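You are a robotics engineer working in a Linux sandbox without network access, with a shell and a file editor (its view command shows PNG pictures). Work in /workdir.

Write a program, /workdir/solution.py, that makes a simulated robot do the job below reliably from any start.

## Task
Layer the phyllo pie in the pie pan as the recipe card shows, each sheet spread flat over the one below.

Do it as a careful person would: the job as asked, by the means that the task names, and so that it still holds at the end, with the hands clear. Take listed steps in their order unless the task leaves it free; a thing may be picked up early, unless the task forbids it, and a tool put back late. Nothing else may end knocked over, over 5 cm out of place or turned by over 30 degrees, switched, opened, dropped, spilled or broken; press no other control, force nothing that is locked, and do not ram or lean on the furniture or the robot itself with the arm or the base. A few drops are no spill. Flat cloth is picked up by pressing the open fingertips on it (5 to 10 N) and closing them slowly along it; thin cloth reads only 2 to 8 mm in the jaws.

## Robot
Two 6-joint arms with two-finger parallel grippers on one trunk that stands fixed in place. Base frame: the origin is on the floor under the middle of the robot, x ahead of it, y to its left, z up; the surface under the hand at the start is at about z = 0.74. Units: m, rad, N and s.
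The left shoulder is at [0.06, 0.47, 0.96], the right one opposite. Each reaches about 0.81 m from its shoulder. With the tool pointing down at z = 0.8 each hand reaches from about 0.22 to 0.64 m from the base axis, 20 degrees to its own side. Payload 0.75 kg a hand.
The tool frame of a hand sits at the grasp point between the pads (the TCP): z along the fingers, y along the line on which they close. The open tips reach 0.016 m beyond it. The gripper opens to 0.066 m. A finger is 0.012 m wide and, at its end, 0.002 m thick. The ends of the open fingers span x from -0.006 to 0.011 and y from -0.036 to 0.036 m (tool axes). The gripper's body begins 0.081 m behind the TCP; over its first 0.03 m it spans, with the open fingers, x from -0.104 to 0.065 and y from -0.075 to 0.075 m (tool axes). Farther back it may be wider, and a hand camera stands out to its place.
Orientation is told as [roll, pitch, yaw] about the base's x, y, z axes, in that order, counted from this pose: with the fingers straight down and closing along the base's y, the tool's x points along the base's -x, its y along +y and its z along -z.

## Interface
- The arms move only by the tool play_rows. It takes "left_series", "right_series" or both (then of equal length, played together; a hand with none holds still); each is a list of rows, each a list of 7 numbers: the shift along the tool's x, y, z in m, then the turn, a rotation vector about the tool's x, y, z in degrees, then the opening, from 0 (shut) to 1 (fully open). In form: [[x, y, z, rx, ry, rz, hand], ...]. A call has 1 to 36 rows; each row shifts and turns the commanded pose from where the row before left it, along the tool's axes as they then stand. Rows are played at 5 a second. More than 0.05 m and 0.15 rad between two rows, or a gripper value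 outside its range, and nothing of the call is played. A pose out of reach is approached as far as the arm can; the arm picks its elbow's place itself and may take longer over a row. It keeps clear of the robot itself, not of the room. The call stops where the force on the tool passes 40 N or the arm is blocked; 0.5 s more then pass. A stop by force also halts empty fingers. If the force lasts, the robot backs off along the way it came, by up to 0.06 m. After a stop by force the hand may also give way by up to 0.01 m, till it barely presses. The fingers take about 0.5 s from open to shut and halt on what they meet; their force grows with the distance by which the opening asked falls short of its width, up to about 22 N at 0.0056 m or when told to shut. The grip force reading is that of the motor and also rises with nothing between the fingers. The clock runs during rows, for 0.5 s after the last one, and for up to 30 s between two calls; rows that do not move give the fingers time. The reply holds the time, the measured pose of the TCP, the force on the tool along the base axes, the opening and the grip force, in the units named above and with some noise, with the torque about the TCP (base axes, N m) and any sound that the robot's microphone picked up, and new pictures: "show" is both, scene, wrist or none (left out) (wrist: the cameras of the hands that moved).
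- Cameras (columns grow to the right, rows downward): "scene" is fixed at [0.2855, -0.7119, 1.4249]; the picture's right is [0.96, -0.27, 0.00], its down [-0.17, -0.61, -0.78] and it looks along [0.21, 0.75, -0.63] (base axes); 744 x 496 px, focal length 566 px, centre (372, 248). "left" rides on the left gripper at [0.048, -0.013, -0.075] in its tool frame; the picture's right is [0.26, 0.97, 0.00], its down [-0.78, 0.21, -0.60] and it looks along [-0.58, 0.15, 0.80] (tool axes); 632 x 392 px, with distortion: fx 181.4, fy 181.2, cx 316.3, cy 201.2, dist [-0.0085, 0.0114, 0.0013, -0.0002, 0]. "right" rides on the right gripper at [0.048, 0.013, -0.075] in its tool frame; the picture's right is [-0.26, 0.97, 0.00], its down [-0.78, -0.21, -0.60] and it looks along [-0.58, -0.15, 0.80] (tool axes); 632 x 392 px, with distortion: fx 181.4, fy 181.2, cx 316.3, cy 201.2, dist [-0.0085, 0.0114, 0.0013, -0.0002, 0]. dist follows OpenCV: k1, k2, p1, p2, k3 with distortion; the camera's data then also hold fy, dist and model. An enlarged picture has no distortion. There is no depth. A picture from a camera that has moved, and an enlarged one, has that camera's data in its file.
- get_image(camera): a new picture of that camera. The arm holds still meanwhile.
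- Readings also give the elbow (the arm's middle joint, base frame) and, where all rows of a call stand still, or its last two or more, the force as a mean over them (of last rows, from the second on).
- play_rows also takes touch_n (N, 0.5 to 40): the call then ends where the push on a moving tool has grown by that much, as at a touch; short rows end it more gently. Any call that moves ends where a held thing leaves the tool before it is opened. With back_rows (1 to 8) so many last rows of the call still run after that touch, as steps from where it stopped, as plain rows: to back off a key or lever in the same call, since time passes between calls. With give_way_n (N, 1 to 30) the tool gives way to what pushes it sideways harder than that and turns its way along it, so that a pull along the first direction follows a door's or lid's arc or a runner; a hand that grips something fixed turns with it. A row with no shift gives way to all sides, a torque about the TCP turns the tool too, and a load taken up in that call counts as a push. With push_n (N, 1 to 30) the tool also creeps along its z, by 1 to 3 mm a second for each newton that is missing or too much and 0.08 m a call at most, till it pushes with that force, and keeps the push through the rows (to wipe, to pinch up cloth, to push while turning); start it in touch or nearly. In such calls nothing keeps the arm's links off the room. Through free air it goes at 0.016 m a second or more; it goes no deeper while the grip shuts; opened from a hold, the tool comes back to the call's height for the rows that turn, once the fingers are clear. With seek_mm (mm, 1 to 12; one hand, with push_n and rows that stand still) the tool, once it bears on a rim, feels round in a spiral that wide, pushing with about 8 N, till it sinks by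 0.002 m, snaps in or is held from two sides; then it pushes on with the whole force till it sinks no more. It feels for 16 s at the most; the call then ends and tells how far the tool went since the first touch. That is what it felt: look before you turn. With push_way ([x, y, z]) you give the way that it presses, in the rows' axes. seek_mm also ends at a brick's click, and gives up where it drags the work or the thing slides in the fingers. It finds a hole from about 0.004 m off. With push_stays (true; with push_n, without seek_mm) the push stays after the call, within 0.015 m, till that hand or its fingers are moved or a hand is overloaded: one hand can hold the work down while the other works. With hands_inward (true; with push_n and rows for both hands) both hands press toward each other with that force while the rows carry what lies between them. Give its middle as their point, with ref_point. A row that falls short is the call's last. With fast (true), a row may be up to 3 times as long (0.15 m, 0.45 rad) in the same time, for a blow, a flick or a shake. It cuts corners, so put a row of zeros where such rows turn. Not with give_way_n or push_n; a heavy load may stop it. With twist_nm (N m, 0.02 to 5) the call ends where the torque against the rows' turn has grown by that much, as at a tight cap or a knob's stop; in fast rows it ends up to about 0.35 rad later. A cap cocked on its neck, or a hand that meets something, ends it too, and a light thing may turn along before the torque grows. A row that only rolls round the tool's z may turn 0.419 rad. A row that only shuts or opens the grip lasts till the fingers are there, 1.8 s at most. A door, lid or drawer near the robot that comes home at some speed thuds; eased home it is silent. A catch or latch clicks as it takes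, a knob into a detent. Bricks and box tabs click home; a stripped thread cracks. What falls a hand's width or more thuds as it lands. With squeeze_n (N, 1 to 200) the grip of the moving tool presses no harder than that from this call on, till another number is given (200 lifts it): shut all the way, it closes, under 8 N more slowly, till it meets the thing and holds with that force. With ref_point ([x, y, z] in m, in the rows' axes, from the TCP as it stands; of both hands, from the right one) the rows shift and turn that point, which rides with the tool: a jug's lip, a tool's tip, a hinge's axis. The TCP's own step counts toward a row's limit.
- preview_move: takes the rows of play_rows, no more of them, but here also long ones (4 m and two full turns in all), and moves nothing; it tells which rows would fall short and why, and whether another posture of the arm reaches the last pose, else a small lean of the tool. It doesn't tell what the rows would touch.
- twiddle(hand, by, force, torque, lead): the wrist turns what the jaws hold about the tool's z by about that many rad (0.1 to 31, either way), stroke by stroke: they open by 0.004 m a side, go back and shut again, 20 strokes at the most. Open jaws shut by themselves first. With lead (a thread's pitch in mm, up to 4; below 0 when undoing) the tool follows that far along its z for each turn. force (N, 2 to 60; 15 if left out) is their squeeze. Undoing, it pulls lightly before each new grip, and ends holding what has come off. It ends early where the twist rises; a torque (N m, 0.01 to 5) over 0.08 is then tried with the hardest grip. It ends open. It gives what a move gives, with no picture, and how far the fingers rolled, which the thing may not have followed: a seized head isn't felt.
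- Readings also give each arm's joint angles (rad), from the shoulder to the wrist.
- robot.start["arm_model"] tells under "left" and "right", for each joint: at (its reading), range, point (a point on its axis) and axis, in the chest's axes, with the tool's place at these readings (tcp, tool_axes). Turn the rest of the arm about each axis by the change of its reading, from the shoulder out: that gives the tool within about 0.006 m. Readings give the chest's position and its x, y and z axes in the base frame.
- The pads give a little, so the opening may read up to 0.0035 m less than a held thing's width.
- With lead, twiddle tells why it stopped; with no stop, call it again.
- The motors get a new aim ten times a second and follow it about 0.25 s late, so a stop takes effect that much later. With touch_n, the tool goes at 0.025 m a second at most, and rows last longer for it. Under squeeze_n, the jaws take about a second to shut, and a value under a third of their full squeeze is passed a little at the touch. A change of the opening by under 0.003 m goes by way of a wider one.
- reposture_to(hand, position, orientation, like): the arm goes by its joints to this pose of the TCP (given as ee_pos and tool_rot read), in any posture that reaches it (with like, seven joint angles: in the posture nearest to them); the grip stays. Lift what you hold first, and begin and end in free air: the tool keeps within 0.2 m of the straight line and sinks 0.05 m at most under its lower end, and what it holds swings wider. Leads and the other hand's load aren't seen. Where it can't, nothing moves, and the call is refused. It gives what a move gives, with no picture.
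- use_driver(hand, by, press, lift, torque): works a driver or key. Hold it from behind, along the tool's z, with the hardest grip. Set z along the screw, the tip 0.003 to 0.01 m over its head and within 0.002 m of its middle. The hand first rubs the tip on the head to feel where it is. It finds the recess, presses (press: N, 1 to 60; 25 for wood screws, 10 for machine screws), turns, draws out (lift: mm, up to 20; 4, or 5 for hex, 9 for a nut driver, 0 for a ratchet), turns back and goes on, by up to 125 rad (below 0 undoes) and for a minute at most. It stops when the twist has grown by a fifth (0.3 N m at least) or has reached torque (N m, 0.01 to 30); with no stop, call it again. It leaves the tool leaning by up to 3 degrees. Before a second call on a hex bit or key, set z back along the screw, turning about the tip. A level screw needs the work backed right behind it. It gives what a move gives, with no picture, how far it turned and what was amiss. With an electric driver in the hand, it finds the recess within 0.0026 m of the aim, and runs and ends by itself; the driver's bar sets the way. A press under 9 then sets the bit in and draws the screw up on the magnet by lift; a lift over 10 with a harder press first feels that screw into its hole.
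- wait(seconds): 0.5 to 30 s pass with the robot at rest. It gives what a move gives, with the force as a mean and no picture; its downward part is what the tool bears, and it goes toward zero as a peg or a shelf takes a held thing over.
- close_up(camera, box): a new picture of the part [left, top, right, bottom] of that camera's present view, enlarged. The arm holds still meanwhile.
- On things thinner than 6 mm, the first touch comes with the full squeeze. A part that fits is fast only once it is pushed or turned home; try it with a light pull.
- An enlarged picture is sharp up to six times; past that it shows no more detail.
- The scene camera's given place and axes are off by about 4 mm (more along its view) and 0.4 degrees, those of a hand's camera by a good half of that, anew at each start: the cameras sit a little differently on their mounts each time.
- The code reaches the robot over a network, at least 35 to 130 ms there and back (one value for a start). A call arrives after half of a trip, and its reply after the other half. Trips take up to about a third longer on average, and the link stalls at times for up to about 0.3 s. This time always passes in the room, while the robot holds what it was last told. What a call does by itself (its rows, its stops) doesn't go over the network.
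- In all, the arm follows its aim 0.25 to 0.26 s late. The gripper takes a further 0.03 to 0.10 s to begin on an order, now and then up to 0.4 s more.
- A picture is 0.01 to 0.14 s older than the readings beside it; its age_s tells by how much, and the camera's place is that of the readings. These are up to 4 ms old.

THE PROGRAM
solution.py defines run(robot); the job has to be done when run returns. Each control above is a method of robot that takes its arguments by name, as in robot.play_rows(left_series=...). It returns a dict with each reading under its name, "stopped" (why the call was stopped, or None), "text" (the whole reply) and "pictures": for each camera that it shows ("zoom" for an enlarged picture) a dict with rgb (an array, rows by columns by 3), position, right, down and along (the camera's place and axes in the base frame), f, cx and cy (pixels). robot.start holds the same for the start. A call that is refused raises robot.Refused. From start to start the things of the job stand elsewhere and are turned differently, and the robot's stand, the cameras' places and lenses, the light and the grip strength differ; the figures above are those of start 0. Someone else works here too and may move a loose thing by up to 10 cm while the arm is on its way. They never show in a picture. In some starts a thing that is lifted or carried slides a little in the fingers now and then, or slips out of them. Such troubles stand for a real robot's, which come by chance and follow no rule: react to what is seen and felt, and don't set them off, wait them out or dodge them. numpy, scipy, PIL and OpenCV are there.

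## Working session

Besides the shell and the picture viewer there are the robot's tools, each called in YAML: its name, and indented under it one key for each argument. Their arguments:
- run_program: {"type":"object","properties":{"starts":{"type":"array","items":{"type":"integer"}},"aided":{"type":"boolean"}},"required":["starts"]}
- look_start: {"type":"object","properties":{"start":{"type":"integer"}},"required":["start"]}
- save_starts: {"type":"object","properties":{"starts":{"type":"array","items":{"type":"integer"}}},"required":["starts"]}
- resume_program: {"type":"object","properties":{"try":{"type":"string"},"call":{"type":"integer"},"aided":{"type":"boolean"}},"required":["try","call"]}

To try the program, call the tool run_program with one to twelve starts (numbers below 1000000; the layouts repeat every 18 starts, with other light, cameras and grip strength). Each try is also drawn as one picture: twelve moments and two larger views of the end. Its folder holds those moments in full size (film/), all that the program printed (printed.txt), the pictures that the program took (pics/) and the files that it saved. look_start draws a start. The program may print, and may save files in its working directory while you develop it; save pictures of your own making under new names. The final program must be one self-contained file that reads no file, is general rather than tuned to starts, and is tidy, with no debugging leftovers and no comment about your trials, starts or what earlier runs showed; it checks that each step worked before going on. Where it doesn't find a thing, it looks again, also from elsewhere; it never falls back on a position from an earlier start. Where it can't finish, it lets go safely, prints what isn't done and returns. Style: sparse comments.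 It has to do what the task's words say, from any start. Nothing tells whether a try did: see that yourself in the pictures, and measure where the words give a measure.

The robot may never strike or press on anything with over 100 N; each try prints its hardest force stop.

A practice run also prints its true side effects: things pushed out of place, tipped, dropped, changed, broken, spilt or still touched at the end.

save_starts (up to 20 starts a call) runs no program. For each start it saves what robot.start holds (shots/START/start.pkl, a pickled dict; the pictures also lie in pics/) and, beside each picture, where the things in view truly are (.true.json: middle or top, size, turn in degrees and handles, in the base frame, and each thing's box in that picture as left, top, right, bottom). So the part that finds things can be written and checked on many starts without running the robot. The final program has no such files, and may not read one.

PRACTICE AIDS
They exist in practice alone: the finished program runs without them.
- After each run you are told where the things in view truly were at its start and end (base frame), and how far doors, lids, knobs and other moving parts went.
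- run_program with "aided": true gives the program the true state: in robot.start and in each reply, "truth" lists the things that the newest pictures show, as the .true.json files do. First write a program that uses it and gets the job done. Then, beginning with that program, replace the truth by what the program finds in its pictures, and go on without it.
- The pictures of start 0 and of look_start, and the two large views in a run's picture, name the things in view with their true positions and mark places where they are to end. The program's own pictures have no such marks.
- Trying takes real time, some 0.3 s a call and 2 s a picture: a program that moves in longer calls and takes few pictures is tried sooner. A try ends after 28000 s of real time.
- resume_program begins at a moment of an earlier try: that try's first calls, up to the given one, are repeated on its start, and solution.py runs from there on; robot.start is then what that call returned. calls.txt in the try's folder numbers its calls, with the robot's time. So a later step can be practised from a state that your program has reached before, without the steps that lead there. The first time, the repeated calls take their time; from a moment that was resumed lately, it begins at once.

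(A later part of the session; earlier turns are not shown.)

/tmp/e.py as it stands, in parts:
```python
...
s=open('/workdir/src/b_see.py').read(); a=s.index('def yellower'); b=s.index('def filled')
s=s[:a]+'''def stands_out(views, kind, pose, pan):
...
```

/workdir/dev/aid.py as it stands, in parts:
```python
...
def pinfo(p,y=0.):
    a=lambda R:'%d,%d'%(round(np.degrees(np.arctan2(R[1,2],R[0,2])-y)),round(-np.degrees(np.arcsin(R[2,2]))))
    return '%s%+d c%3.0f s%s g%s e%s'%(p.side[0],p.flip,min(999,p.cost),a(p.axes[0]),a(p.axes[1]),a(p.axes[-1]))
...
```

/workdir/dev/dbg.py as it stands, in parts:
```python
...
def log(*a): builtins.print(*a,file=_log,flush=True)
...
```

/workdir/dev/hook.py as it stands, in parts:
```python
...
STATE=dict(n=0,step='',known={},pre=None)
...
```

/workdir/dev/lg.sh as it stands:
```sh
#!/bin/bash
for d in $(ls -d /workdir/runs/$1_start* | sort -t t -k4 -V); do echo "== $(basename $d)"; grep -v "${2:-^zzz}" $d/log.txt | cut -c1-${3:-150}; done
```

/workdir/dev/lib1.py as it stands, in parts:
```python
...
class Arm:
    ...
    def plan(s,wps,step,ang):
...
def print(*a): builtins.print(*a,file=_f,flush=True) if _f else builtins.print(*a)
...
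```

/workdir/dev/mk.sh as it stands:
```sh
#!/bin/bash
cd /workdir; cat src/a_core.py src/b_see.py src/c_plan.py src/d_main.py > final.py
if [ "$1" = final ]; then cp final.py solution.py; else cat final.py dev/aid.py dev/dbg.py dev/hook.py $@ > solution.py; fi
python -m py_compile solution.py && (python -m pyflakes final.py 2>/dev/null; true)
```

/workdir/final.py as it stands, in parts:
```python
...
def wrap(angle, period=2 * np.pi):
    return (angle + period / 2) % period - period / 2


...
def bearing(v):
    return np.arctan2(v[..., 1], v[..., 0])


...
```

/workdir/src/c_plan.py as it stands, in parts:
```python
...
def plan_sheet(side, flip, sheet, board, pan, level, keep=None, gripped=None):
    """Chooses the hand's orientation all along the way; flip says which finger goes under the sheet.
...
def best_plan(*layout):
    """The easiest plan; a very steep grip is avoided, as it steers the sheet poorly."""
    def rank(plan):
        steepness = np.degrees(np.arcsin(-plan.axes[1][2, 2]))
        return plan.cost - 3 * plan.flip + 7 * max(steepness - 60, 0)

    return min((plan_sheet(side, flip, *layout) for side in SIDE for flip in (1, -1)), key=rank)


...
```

View /workdir/dev/layers078.png

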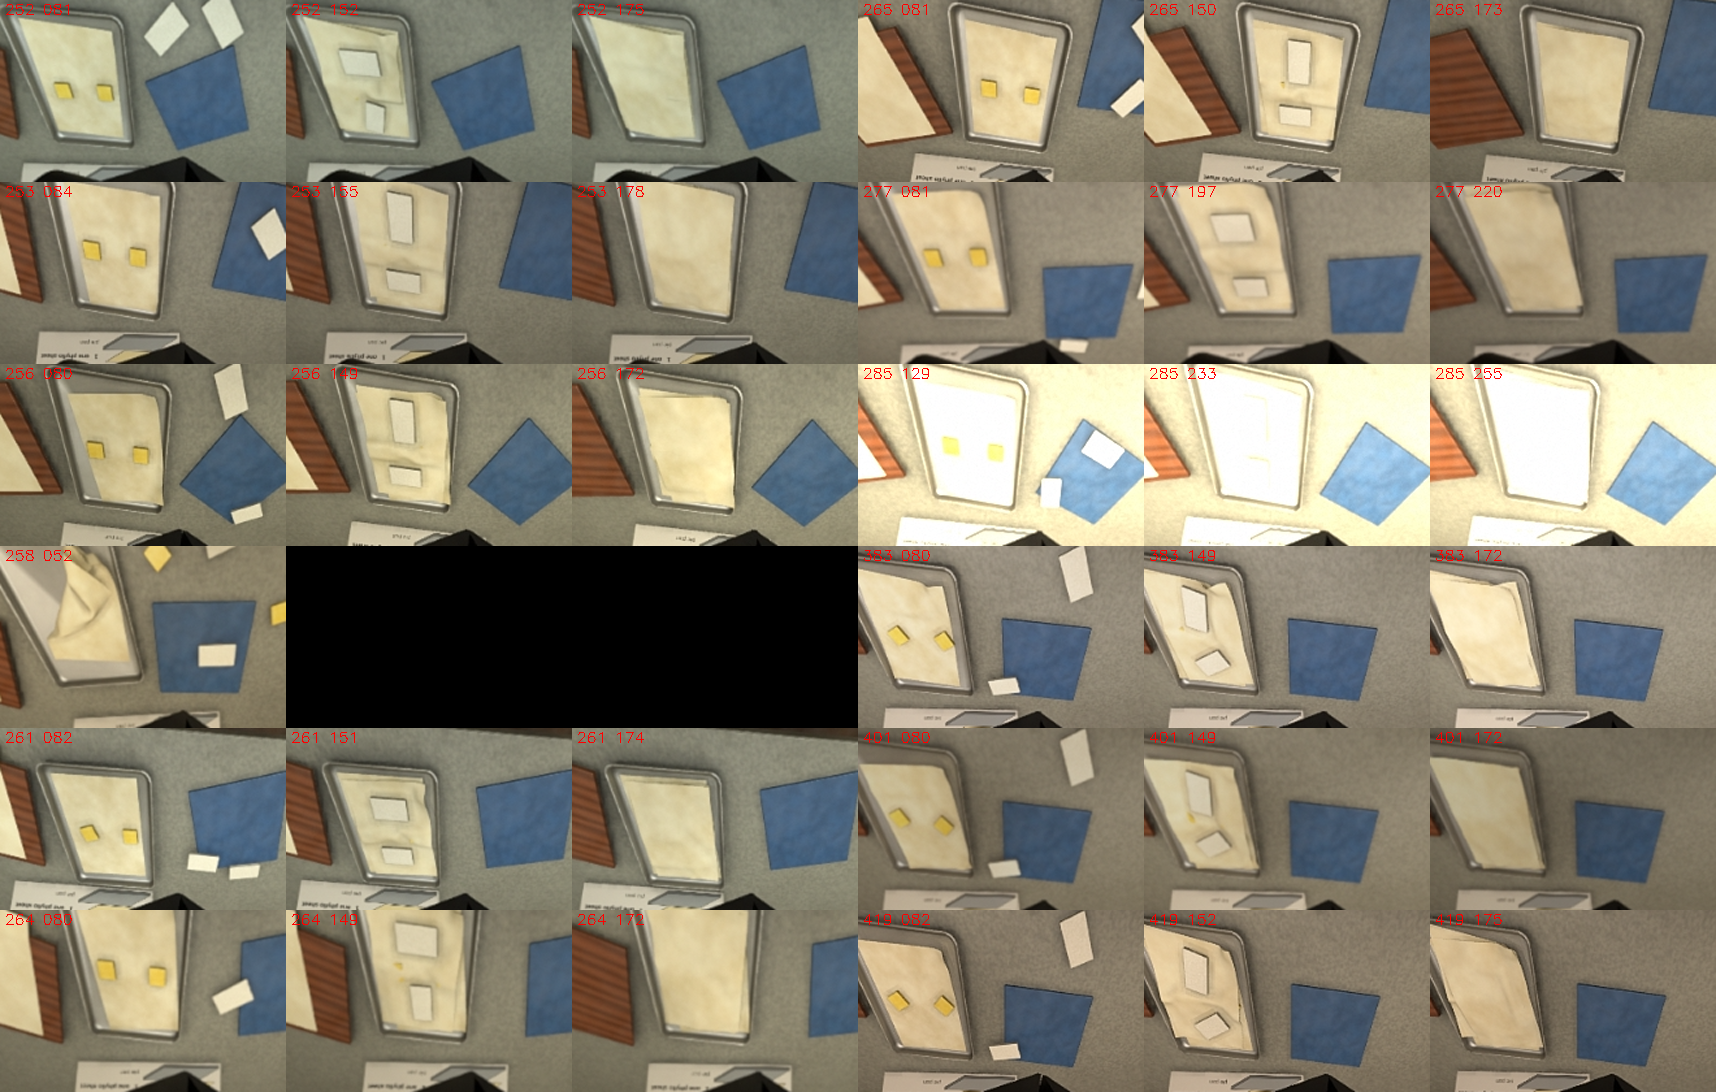

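```bash
cd /workdir; python3 - <<'E'
p='src/c_plan.py'; s=open(p).read()
old='''    """The easiest plan; a very steep grip is avoided, as it steers the sheet poorly."""
    def rank(plan):
        steepness = np.degrees(np.arcsin(-plan.axes[1][2, 2]))
        return plan.cost - 3 * plan.flip + 7 * max(steepness - 60, 0)
'''
new='''    """The easiest plan; a very steep grip steers the sheet poorly, and a wide swing on the way can fold it."""
    def rank(plan):
        first, last = plan.axes[1][:, 2], plan.axes[-1][:, 2]
        steepness, swing = np.degrees((np.arcsin(-first[2]), abs(wrap(bearing(last) - bearing(first)))))
        return plan.cost - 3 * plan.flip + 7 * max(steepness - 60, 0) + 3 * max(swing - 30, 0)
'''
assert old in s; open(p,'w').write(s.replace(old,new))
E
cat > dev/x3.py <<'E'


RECIPE=('sheet',)
STATE['sw']=99
_bp=best_plan
def best_plan(*a):
    p=_bp(*a); P=[plan_sheet('left',f,*a) for f in (1,-1)]; log('   natural',pinfo(p,a[0][2]),'| left costs %.0f %.0f'%(P[0].cost,P[1].cost))
    return P[int(a[0][0]*1e6)%2]
_run2=run
def run(robot):
    _run2(robot)
    raise RuntimeError('experiment only')
E
dev/mk.sh dev/x3.py
```

```text
(no output)
```

run_program:
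  starts: [258,204,240,186,150,78,60,42,6,222]
  aided: true

```text
start 258: the program crashed; ended at 46 s after 26 calls; force stops 0; side effects: none; picture: runs/079_start258/film.png
truly, at the start (base frame, m): half phyllo sheet middle [0.429, -0.298, 0.77], its own corners [[0.354, -0.169, 0.763], [0.284, -0.333, 0.763], [0.506, -0.428, 0.77], [0.576, -0.264, 0.77]], 100% lying open; half phyllo sheet middle [0.443, -0.266, 0.77], its own corners [[0.368, -0.137, 0.762], [0.297, -0.301, 0.763], [0.52, -0.396, 0.771], [0.59, -0.232, 0.77]], 100% lying open; half phyllo sheet middle [0.457, -0.234, 0.77], its own corners [[0.381, -0.105, 0.762], [0.311, -0.268, 0.764], [0.533, -0.364, 0.771], [0.603, -0.2, 0.77]], 100% lying open; butter pat middle [0.442, 0.459, 0.745], turned -168.0 degrees; butter pat middle [0.336, 0.234, 0.745], turned -144.0 degrees; feta slice middle [0.513, 0.338, 0.753], turned 178.0 degrees; feta slice middle [0.306, 0.332, 0.745], turned -75.0 degrees; pie pan middle [0.418, 0.052, 0.752], turned -89.0 degrees; filling board middle [0.511, 0.304, 0.744], turned -94.0 degrees; dough board middle [0.461, -0.274, 0.755], turned -113.0 degrees
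truly, at the end (base frame, m): half phyllo sheet middle [0.429, -0.298, 0.77], its own corners [[0.354, -0.169, 0.762], [0.283, -0.333, 0.763], [0.506, -0.428, 0.77], [0.576, -0.264, 0.77]], 100% lying open; half phyllo sheet middle [0.443, -0.265, 0.77], its own corners [[0.368, -0.137, 0.76], [0.297, -0.3, 0.763], [0.52, -0.395, 0.771], [0.59, -0.231, 0.77]], 100% lying open; half phyllo sheet middle [0.415, 0.048, 0.744], its own corners [[0.295, 0.138, 0.744], [0.293, -0.04, 0.744], [0.535, -0.042, 0.744], [0.537, 0.136, 0.744]], 100% lying open; butter pat middle [0.442, 0.459, 0.745], turned -168.0 degrees; butter pat middle [0.336, 0.234, 0.745], turned -144.0 degrees; feta slice middle [0.513, 0.338, 0.753], turned 178.0 degrees; feta slice middle [0.306, 0.332, 0.745], turned -75.0 degrees; pie pan middle [0.418, 0.052, 0.752], turned -89.0 degrees
The pie is layered.
Traceback (most recent call last):
  File "solution.py", line 1370, in run
    raise RuntimeError('experiment only')
RuntimeError: experiment only

start 204: the program crashed; ended at 46 s after 26 calls; force stops 0; side effects: none; picture: runs/079_start204/film.png
truly, at the start (base frame, m): half phyllo sheet middle [0.429, -0.298, 0.77], its own corners [[0.354, -0.169, 0.763], [0.284, -0.333, 0.763], [0.506, -0.428, 0.77], [0.576, -0.264, 0.77]], 100% lying open; half phyllo sheet middle [0.443, -0.266, 0.77], its own corners [[0.368, -0.137, 0.762], [0.297, -0.301, 0.763], [0.52, -0.396, 0.771], [0.59, -0.232, 0.77]], 100% lying open; half phyllo sheet middle [0.457, -0.234, 0.77], its own corners [[0.381, -0.105, 0.762], [0.311, -0.268, 0.764], [0.533, -0.364, 0.771], [0.603, -0.2, 0.77]], 100% lying open; butter pat middle [0.442, 0.459, 0.745], turned -168.0 degrees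; butter pat middle [0.336, 0.234, 0.745], turned -144.0 degrees; feta slice middle [0.513, 0.338, 0.753], turned 178.0 degrees; feta slice middle [0.306, 0.332, 0.745], turned -75.0 degrees; pie pan middle [0.418, 0.052, 0.752], turned -89.0 degrees; dough board middle [0.461, -0.274, 0.755], turned -113.0 degrees; filling board middle [0.511, 0.304, 0.744], turned -94.0 degrees
truly, at the end (base frame, m): half phyllo sheet middle [0.429, -0.298, 0.77], its own corners [[0.354, -0.168, 0.763], [0.283, -0.332, 0.763], [0.505, -0.428, 0.77], [0.576, -0.264, 0.77]], 100% lying open; half phyllo sheet middle [0.443, -0.264, 0.77], its own corners [[0.37, -0.135, 0.762], [0.298, -0.297, 0.763], [0.519, -0.395, 0.771], [0.59, -0.232, 0.77]], 100% lying open; half phyllo sheet middle [0.422, 0.061, 0.744], its own corners [[0.294, 0.137, 0.754], [0.309, -0.038, 0.744], [0.551, -0.016, 0.744], [0.534, 0.161, 0.747]], 100% lying open; butter pat middle [0.442, 0.459, 0.745], turned -168.0 degrees; butter pat middle [0.336, 0.234, 0.745], turned -144.0 degrees; feta slice middle [0.513, 0.338, 0.753], turned 178.0 degrees; feta slice middle [0.306, 0.332, 0.745], turned -75.0 degrees; pie pan middle [0.418, 0.052, 0.752], turned -89.0 degrees
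The pie is layered.
Traceback (most recent call last):
  File "solution.py", line 1370, in run
    raise RuntimeError('experiment only')
RuntimeError: experiment only

start 240: the program crashed; ended at 46 s after 26 calls; force stops 0; side effects: none; picture: runs/079_start240/film.png
truly, at the start (base frame, m): half phyllo sheet middle [0.429, -0.298, 0.77], its own corners [[0.354, -0.169, 0.763], [0.284, -0.333, 0.763], [0.506, -0.428, 0.77], [0.576, -0.264, 0.77]], 100% lying open; half phyllo sheet middle [0.443, -0.266, 0.77], its own corners [[0.368, -0.137, 0.762], [0.297, -0.301, 0.763], [0.52, -0.396, 0.771], [0.59, -0.232, 0.77]], 100% lying open; half phyllo sheet middle [0.457, -0.234, 0.77], its own corners [[0.381, -0.105, 0.762], [0.311, -0.268, 0.764], [0.533, -0.364, 0.771], [0.603, -0.2, 0.77]], 100% lying open; butter pat middle [0.442, 0.459, 0.745], turned -168.0 degrees; butter pat middle [0.336, 0.234, 0.745], turned -144.0 degrees; feta slice middle [0.513, 0.338, 0.753], turned 178.0 degrees; feta slice middle [0.306, 0.332, 0.745], turned -75.0 degrees; pie pan middle [0.418, 0.052, 0.752], turned -89.0 degrees; filling board middle [0.511, 0.304, 0.744], turned -94.0 degrees; dough board middle [0.461, -0.274, 0.755], turned -113.0 degrees; recipe card middle [0.77, 0.14, 0.873], turned -90.0 degrees
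truly, at the end (base frame, m): half phyllo sheet middle [0.429, -0.298, 0.77], its own corners [[0.354, -0.169, 0.762], [0.283, -0.332, 0.763], [0.505, -0.428, 0.77], [0.576, -0.264, 0.77]], 100% lying open; half phyllo sheet middle [0.443, -0.264, 0.77], its own corners [[0.369, -0.135, 0.761], [0.297, -0.298, 0.763], [0.519, -0.394, 0.771], [0.59, -0.231, 0.77]], 100% lying open; half phyllo sheet middle [0.408, 0.05, 0.745], its own corners [[0.293, 0.142, 0.757], [0.283, -0.033, 0.744], [0.526, -0.044, 0.744], [0.534, 0.133, 0.744]], 100% lying open; butter pat middle [0.442, 0.459, 0.745], turned -168.0 degrees; butter pat middle [0.336, 0.234, 0.745], turned -144.0 degrees; feta slice middle [0.513, 0.338, 0.753], turned 178.0 degrees; feta slice middle [0.306, 0.332, 0.745], turned -75.0 degrees; pie pan middle [0.418, 0.052, 0.752], turned -89.0 degrees
The pie is layered.
Traceback (most recent call last):
  File "solution.py", line 1370, in run
    raise RuntimeError('experiment only')
RuntimeError: experiment only

start 186: the program crashed; ended at 46 s after 26 calls; force stops 0; side effects: none; picture: runs/079_start186/film.png
truly, at the start (base frame, m): half phyllo sheet middle [0.429, -0.298, 0.77], its own corners [[0.354, -0.169, 0.763], [0.284, -0.333, 0.763], [0.506, -0.428, 0.77], [0.576, -0.264, 0.77]], 100% lying open; half phyllo sheet middle [0.443, -0.266, 0.77], its own corners [[0.368, -0.137, 0.762], [0.297, -0.301, 0.763], [0.52, -0.396, 0.771], [0.59, -0.232, 0.77]], 100% lying open; half phyllo sheet middle [0.457, -0.234, 0.77], its own corners [[0.381, -0.105, 0.762], [0.311, -0.268, 0.764], [0.533, -0.364, 0.771], [0.603, -0.2, 0.77]], 100% lying open; butter pat middle [0.442, 0.459, 0.745], turned -168.0 degrees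; butter pat middle [0.336, 0.234, 0.745], turned -144.0 degrees; feta slice middle [0.513, 0.338, 0.753], turned 178.0 degrees; feta slice middle [0.306, 0.332, 0.745], turned -75.0 degrees; pie pan middle [0.418, 0.052, 0.752], turned -89.0 degrees; dough board middle [0.461, -0.274, 0.755], turned -113.0 degrees; filling board middle [0.511, 0.304, 0.744], turned -94.0 degrees
truly, at the end (base frame, m): half phyllo sheet middle [0.429, -0.298, 0.77], its own corners [[0.354, -0.169, 0.762], [0.283, -0.332, 0.762], [0.505, -0.428, 0.77], [0.576, -0.264, 0.77]], 100% lying open; half phyllo sheet middle [0.443, -0.265, 0.77], its own corners [[0.368, -0.136, 0.762], [0.297, -0.299, 0.763], [0.519, -0.395, 0.771], [0.59, -0.232, 0.77]], 100% lying open; half phyllo sheet middle [0.419, 0.065, 0.745], its own corners [[0.288, 0.138, 0.747], [0.309, -0.038, 0.744], [0.55, -0.009, 0.744], [0.528, 0.163, 0.761]], 100% lying open; butter pat middle [0.442, 0.459, 0.745], turned -168.0 degrees; butter pat middle [0.336, 0.234, 0.745], turned -144.0 degrees; feta slice middle [0.513, 0.338, 0.753], turned 178.0 degrees; feta slice middle [0.306, 0.332, 0.745], turned -75.0 degrees; pie pan middle [0.418, 0.052, 0.752], turned -89.0 degrees
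The pie is layered.
Traceback (most recent call last):
  File "solution.py", line 1370, in run
    raise RuntimeError('experiment only')
RuntimeError: experiment only

start 150: the program crashed; ended at 45 s after 26 calls; force stops 0; side effects: none; picture: runs/079_start150/film.png
truly, at the start (base frame, m): half phyllo sheet middle [0.429, -0.298, 0.77], its own corners [[0.354, -0.169, 0.763], [0.284, -0.333, 0.763], [0.506, -0.428, 0.77], [0.576, -0.264, 0.77]], 100% lying open; half phyllo sheet middle [0.443, -0.266, 0.77], its own corners [[0.368, -0.137, 0.762], [0.297, -0.301, 0.763], [0.52, -0.396, 0.771], [0.59, -0.232, 0.77]], 100% lying open; half phyllo sheet middle [0.457, -0.234, 0.77], its own corners [[0.381, -0.105, 0.762], [0.311, -0.268, 0.764], [0.533, -0.364, 0.771], [0.603, -0.2, 0.77]], 100% lying open; butter pat middle [0.442, 0.459, 0.745], turned -168.0 degrees; butter pat middle [0.336, 0.234, 0.745], turned -144.0 degrees; feta slice middle [0.513, 0.338, 0.753], turned 178.0 degrees; feta slice middle [0.306, 0.332, 0.745], turned -75.0 degrees; pie pan middle [0.418, 0.052, 0.752], turned -89.0 degrees; dough board middle [0.461, -0.274, 0.755], turned -113.0 degrees; filling board middle [0.511, 0.304, 0.744], turned -94.0 degrees
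truly, at the end (base frame, m): half phyllo sheet middle [0.429, -0.298, 0.77], its own corners [[0.354, -0.169, 0.763], [0.283, -0.333, 0.763], [0.506, -0.428, 0.77], [0.576, -0.264, 0.77]], 100% lying open; half phyllo sheet middle [0.443, -0.266, 0.77], its own corners [[0.368, -0.137, 0.761], [0.297, -0.3, 0.764], [0.52, -0.396, 0.771], [0.59, -0.232, 0.77]], 100% lying open; half phyllo sheet middle [0.414, 0.052, 0.744], its own corners [[0.294, 0.142, 0.744], [0.291, -0.036, 0.744], [0.534, -0.039, 0.744], [0.536, 0.139, 0.744]], 100% lying open; butter pat middle [0.442, 0.459, 0.745], turned -168.0 degrees; butter pat middle [0.336, 0.234, 0.745], turned -144.0 degrees; feta slice middle [0.513, 0.338, 0.753], turned 178.0 degrees; feta slice middle [0.306, 0.332, 0.745], turned -75.0 degrees; pie pan middle [0.418, 0.052, 0.752], turned -89.0 degrees
The pie is layered.
Traceback (most recent call last):
  File "solution.py", line 1370, in run
    raise RuntimeError('experiment only')
RuntimeError: experiment only

start 78: the program crashed; ended at 46 s after 26 calls; force stops 0; side effects: none; picture: runs/079_start78/film.png
truly, at the start (base frame, m): half phyllo sheet middle [0.429, -0.298, 0.77], its own corners [[0.354, -0.169, 0.763], [0.284, -0.333, 0.763], [0.506, -0.428, 0.77], [0.576, -0.264, 0.77]], 100% lying open; half phyllo sheet middle [0.443, -0.266, 0.77], its own corners [[0.368, -0.137, 0.762], [0.297, -0.301, 0.763], [0.52, -0.396, 0.771], [0.59, -0.232, 0.77]], 100% lying open; half phyllo sheet middle [0.457, -0.234, 0.77], its own corners [[0.381, -0.105, 0.762], [0.311, -0.268, 0.764], [0.533, -0.364, 0.771], [0.603, -0.2, 0.77]], 100% lying open; butter pat middle [0.442, 0.459, 0.745], turned -168.0 degrees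; butter pat middle [0.336, 0.234, 0.745], turned -144.0 degrees; feta slice middle [0.513, 0.338, 0.753], turned 178.0 degrees; feta slice middle [0.306, 0.332, 0.745], turned -75.0 degrees; pie pan middle [0.418, 0.052, 0.752], turned -89.0 degrees; dough board middle [0.461, -0.274, 0.755], turned -113.0 degrees; filling board middle [0.511, 0.304, 0.744], turned -94.0 degrees
truly, at the end (base frame, m): half phyllo sheet middle [0.429, -0.298, 0.77], its own corners [[0.354, -0.169, 0.762], [0.283, -0.333, 0.763], [0.506, -0.428, 0.77], [0.576, -0.264, 0.77]], 100% lying open; half phyllo sheet middle [0.443, -0.266, 0.77], its own corners [[0.367, -0.137, 0.762], [0.297, -0.3, 0.763], [0.52, -0.395, 0.771], [0.59, -0.231, 0.77]], 100% lying open; half phyllo sheet middle [0.418, 0.06, 0.745], its own corners [[0.291, 0.135, 0.756], [0.306, -0.039, 0.744], [0.548, -0.017, 0.744], [0.531, 0.16, 0.745]], 100% lying open; butter pat middle [0.442, 0.459, 0.745], turned -168.0 degrees; butter pat middle [0.336, 0.234, 0.745], turned -144.0 degrees; feta slice middle [0.513, 0.338, 0.753], turned 178.0 degrees; feta slice middle [0.306, 0.332, 0.745], turned -75.0 degrees; pie pan middle [0.418, 0.052, 0.752], turned -89.0 degrees
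The pie is layered.
Traceback (most recent call last):
  File "solution.py", line 1370, in run
    raise RuntimeError('experiment only')
RuntimeError: experiment only

start 60: the program crashed; ended at 45 s after 26 calls; force stops 0; side effects: none; picture: runs/079_start60/film.png
truly, at the start (base frame, m): half phyllo sheet middle [0.429, -0.298, 0.77], its own corners [[0.354, -0.169, 0.763], [0.284, -0.333, 0.763], [0.506, -0.428, 0.77], [0.576, -0.264, 0.77]], 100% lying open; half phyllo sheet middle [0.443, -0.266, 0.77], its own corners [[0.368, -0.137, 0.762], [0.297, -0.301, 0.763], [0.52, -0.396, 0.771], [0.59, -0.232, 0.77]], 100% lying open; half phyllo sheet middle [0.457, -0.234, 0.77], its own corners [[0.381, -0.105, 0.762], [0.311, -0.268, 0.764], [0.533, -0.364, 0.771], [0.603, -0.2, 0.77]], 100% lying open; butter pat middle [0.442, 0.459, 0.745], turned -168.0 degrees; butter pat middle [0.336, 0.234, 0.745], turned -144.0 degrees; feta slice middle [0.513, 0.338, 0.753], turned 178.0 degrees; feta slice middle [0.306, 0.332, 0.745], turned -75.0 degrees; pie pan middle [0.418, 0.052, 0.752], turned -89.0 degrees; dough board middle [0.461, -0.274, 0.755], turned -113.0 degrees; filling board middle [0.511, 0.304, 0.744], turned -94.0 degrees
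truly, at the end (base frame, m): half phyllo sheet middle [0.429, -0.297, 0.77], its own corners [[0.354, -0.168, 0.761], [0.284, -0.331, 0.762], [0.505, -0.427, 0.77], [0.576, -0.263, 0.77]], 100% lying open; half phyllo sheet middle [0.443, -0.263, 0.77], its own corners [[0.368, -0.134, 0.76], [0.298, -0.298, 0.762], [0.52, -0.393, 0.771], [0.589, -0.229, 0.77]], 100% lying open; half phyllo sheet middle [0.42, 0.054, 0.746], its own corners [[0.298, 0.133, 0.764], [0.303, -0.04, 0.744], [0.546, -0.027, 0.744], [0.535, 0.15, 0.744]], 100% lying open; butter pat middle [0.442, 0.459, 0.745], turned -168.0 degrees; butter pat middle [0.336, 0.234, 0.745], turned -144.0 degrees; feta slice middle [0.513, 0.338, 0.753], turned 178.0 degrees; feta slice middle [0.306, 0.332, 0.745], turned -75.0 degrees; pie pan middle [0.418, 0.052, 0.752], turned -89.0 degrees
The pie is layered.
Traceback (most recent call last):
  File "solution.py", line 1370, in run
    raise RuntimeError('experiment only')
RuntimeError: experiment only

start 42: the program crashed; ended at 46 s after 26 calls; force stops 0; side effects: none; picture: runs/079_start42/film.png
truly, at the start (base frame, m): half phyllo sheet middle [0.429, -0.298, 0.77], its own corners [[0.354, -0.169, 0.763], [0.284, -0.333, 0.763], [0.506, -0.428, 0.77], [0.576, -0.264, 0.77]], 100% lying open; half phyllo sheet middle [0.443, -0.266, 0.77], its own corners [[0.368, -0.137, 0.762], [0.297, -0.301, 0.763], [0.52, -0.396, 0.771], [0.59, -0.232, 0.77]], 100% lying open; half phyllo sheet middle [0.457, -0.234, 0.77], its own corners [[0.381, -0.105, 0.762], [0.311, -0.268, 0.764], [0.533, -0.364, 0.771], [0.603, -0.2, 0.77]], 100% lying open; butter pat middle [0.442, 0.459, 0.745], turned -168.0 degrees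; butter pat middle [0.336, 0.234, 0.745], turned -144.0 degrees; feta slice middle [0.513, 0.338, 0.753], turned 178.0 degrees; feta slice middle [0.306, 0.332, 0.745], turned -75.0 degrees; pie pan middle [0.418, 0.052, 0.752], turned -89.0 degrees; filling board middle [0.511, 0.304, 0.744], turned -94.0 degrees; dough board middle [0.461, -0.274, 0.755], turned -113.0 degrees
truly, at the end (base frame, m): half phyllo sheet middle [0.429, -0.298, 0.77], its own corners [[0.354, -0.169, 0.763], [0.283, -0.333, 0.763], [0.506, -0.428, 0.77], [0.576, -0.264, 0.77]], 100% lying open; half phyllo sheet middle [0.443, -0.266, 0.77], its own corners [[0.368, -0.137, 0.761], [0.297, -0.3, 0.764], [0.52, -0.395, 0.771], [0.59, -0.232, 0.77]], 100% lying open; half phyllo sheet middle [0.42, 0.059, 0.744], its own corners [[0.292, 0.137, 0.752], [0.306, -0.039, 0.744], [0.548, -0.019, 0.744], [0.533, 0.158, 0.744]], 100% lying open; butter pat middle [0.442, 0.459, 0.745], turned -168.0 degrees; butter pat middle [0.336, 0.234, 0.745], turned -144.0 degrees; feta slice middle [0.513, 0.338, 0.753], turned 178.0 degrees; feta slice middle [0.306, 0.332, 0.745], turned -75.0 degrees; pie pan middle [0.418, 0.052, 0.752], turned -89.0 degrees
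The pie is layered.
Traceback (most recent call last):
  File "solution.py", line 1370, in run
    raise RuntimeError('experiment only')
RuntimeError: experiment only

start 6: the program crashed; ended at 46 s after 26 calls; force stops 0; side effects: none; picture: runs/079_start6/film.png
truly, at the start (base frame, m): half phyllo sheet middle [0.429, -0.298, 0.77], its own corners [[0.354, -0.169, 0.763], [0.284, -0.333, 0.763], [0.506, -0.428, 0.77], [0.576, -0.264, 0.77]], 100% lying open; half phyllo sheet middle [0.443, -0.266, 0.77], its own corners [[0.368, -0.137, 0.762], [0.297, -0.3, 0.763], [0.52, -0.396, 0.771], [0.59, -0.232, 0.77]], 100% lying open; half phyllo sheet middle [0.457, -0.234, 0.77], its own corners [[0.382, -0.105, 0.762], [0.311, -0.268, 0.764], [0.533, -0.363, 0.771], [0.604, -0.2, 0.77]], 100% lying open; butter pat middle [0.442, 0.459, 0.745], turned -168.0 degrees; butter pat middle [0.336, 0.234, 0.745], turned -144.0 degrees; feta slice middle [0.513, 0.338, 0.753], turned 178.0 degrees; feta slice middle [0.306, 0.332, 0.745], turned -75.0 degrees; pie pan middle [0.418, 0.052, 0.752], turned -89.0 degrees; filling board middle [0.511, 0.304, 0.744], turned -94.0 degrees; dough board middle [0.462, -0.274, 0.755], turned -113.0 degrees; recipe card middle [0.77, 0.14, 0.873], turned -89.0 degrees
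truly, at the end (base frame, m): half phyllo sheet middle [0.429, -0.298, 0.77], its own corners [[0.354, -0.169, 0.761], [0.283, -0.332, 0.762], [0.505, -0.427, 0.77], [0.575, -0.264, 0.77]], 100% lying open; half phyllo sheet middle [0.442, -0.264, 0.77], its own corners [[0.368, -0.136, 0.758], [0.297, -0.299, 0.762], [0.519, -0.394, 0.771], [0.589, -0.23, 0.77]], 100% lying open; half phyllo sheet middle [0.414, 0.054, 0.744], its own corners [[0.292, 0.14, 0.744], [0.295, -0.038, 0.744], [0.538, -0.033, 0.744], [0.534, 0.145, 0.744]], 100% lying open; butter pat middle [0.442, 0.459, 0.745], turned -168.0 degrees; butter pat middle [0.336, 0.234, 0.745], turned -144.0 degrees; feta slice middle [0.513, 0.338, 0.753], turned 178.0 degrees; feta slice middle [0.306, 0.332, 0.745], turned -75.0 degrees; pie pan middle [0.418, 0.052, 0.752], turned -89.0 degrees
The pie is layered.
Traceback (most recent call last):
  File "solution.py", line 1370, in run
    raise RuntimeError('experiment only')
RuntimeError: experiment only

start 222: the program crashed; ended at 45 s after 26 calls; force stops 0; side effects: none; picture: runs/079_start222/film.png
truly, at the start (base frame, m): half phyllo sheet middle [0.429, -0.298, 0.77], its own corners [[0.354, -0.169, 0.763], [0.284, -0.333, 0.763], [0.506, -0.428, 0.77], [0.576, -0.264, 0.77]], 100% lying open; half phyllo sheet middle [0.443, -0.266, 0.77], its own corners [[0.368, -0.137, 0.762], [0.297, -0.301, 0.763], [0.52, -0.396, 0.771], [0.59, -0.232, 0.77]], 100% lying open; half phyllo sheet middle [0.457, -0.234, 0.77], its own corners [[0.381, -0.105, 0.762], [0.311, -0.268, 0.764], [0.533, -0.364, 0.771], [0.603, -0.2, 0.77]], 100% lying open; butter pat middle [0.442, 0.459, 0.745], turned -168.0 degrees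; butter pat middle [0.336, 0.234, 0.745], turned -144.0 degrees; feta slice middle [0.513, 0.338, 0.753], turned 178.0 degrees; feta slice middle [0.306, 0.332, 0.745], turned -75.0 degrees; pie pan middle [0.418, 0.052, 0.752], turned -89.0 degrees; filling board middle [0.511, 0.304, 0.744], turned -94.0 degrees; dough board middle [0.461, -0.274, 0.755], turned -113.0 degrees; recipe card middle [0.77, 0.14, 0.873], turned -90.0 degrees
truly, at the end (base frame, m): half phyllo sheet middle [0.429, -0.298, 0.77], its own corners [[0.354, -0.169, 0.763], [0.283, -0.332, 0.763], [0.505, -0.428, 0.77], [0.576, -0.264, 0.77]], 100% lying open; half phyllo sheet middle [0.443, -0.266, 0.77], its own corners [[0.369, -0.136, 0.762], [0.297, -0.299, 0.763], [0.519, -0.396, 0.771], [0.59, -0.233, 0.77]], 100% lying open; half phyllo sheet middle [0.421, 0.06, 0.745], its own corners [[0.298, 0.135, 0.762], [0.306, -0.037, 0.744], [0.549, -0.02, 0.744], [0.535, 0.158, 0.744]], 100% lying open; butter pat middle [0.442, 0.459, 0.745], turned -168.0 degrees; butter pat middle [0.336, 0.234, 0.745], turned -144.0 degrees; feta slice middle [0.513, 0.338, 0.753], turned 178.0 degrees; feta slice middle [0.306, 0.332, 0.745], turned -75.0 degrees; pie pan middle [0.418, 0.052, 0.752], turned -89.0 degrees
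The pie is layered.
Traceback (most recent call last):
  File "solution.py", line 1370, in run
    raise RuntimeError('experiment only')
RuntimeError: experiment only
```

```bash
cd /workdir; dev/mk.sh final; md5sum solution.py; dev/lg.sh 079 '^The\|^room\|^end' 190
```

```text
1ce6c67270574f1bc03c01600552ce5b  solution.py
== 079_start150
   natural l+1 c 27 s-6,50 g-70,51 e-46,40 | left costs 27 27
sheet l-1 c 52 s-6,50 g-28,46 e-10,58 sw-2 w1.3-1.3 => open 1.00 short 0 mid -4,0 yaw -2 z [0 0 0 0] f1.09
== 079_start186
   natural l-1 c 20 s2,46 g-22,40 e2,65 | left costs 28 20
sheet l+1 c 31 s-6,50 g-71,52 e-46,40 sw99 w1.5-1.5 => open 1.00 short -3 mid 1,11 yaw 5 z [ 3  0  0 17] f1.03
== 079_start204
   natural l+1 c 27 s-6,50 g-28,45 e-4,65 | left costs 27 25
sheet l+1 c 30 s-6,50 g-71,51 e-46,40 sw99 w1.3-1.2 => open 1.00 short -2 mid 4,9 yaw 4 z [10  0  0  3] f1.06
== 079_start222
   natural l-1 c 20 s2,46 g-28,40 e-10,65 | left costs 28 20
sheet l-1 c 30 s2,46 g-28,40 e-4,65 sw2 w1.4-1.4 => open 1.00 short -4 mid 4,7 yaw 4 z [18  0  0  0] f1.08
== 079_start240
   natural l+1 c 27 s-6,50 g-70,51 e-46,40 | left costs 27 23
sheet l+1 c 31 s-6,50 g-70,51 e-46,40 sw99 w1.3-1.3 => open 1.00 short -2 mid -9,-2 yaw -3 z [13  0  0  0] f1.04
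== 079_start258
   natural l-1 c 19 s2,46 g-28,40 e-4,65 | left costs 27 19
sheet l-1 c 22 s2,46 g-28,41 e-10,58 sw2 w1.5-1.5 => open 1.00 short 0 mid -3,-4 yaw -1 z [0 0 0 0] f1.05
== 079_start42
   natural l+1 c 27 s-6,50 g-28,45 e-4,65 | left costs 27 23
sheet l+1 c 31 s-6,50 g-71,52 e-46,40 sw99 w1.9-1.9 => open 1.00 short -1 mid 2,7 yaw 4 z [8 0 0 0] f1.03
== 079_start6
   natural l+1 c 27 s-6,50 g-28,45 e-4,65 | left costs 27 25
sheet l+1 c 31 s-6,50 g-70,52 e-46,40 sw99 w1.5-1.5 => open 1.00 short 0 mid -3,2 yaw 0 z [0 0 0 0] f1.06
== 079_start60
   natural l-1 c 19 s2,46 g-28,40 e-4,65 | left costs 27 19
sheet l-1 c 23 s2,46 g-28,41 e-10,58 sw0 w1.2-1.2 => open 1.00 short -4 mid 3,2 yaw 3 z [20  0  0  0] f1.06
== 079_start78
   natural l+1 c 27 s-6,50 g-28,45 e-4,65 | left costs 27 27
sheet l+1 c 32 s-6,50 g-70,52 e-46,40 sw99 w1.4-1.4 => open 1.00 short -2 mid 1,8 yaw 5 z [12  0  0  1] f1.04
```

```bash
cd /workdir && md5sum solution.py && awk 'length>120' solution.py | wc -l && wc -l solution.py && python3 -c "import ast;ast.parse(open('solution.py').read());print('ok')" && grep -n "truth\|open(\|RuntimeError\|imwrite" solution.py
```

```text
1ce6c67270574f1bc03c01600552ce5b  solution.py
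0
1210 solution.py
ok
```

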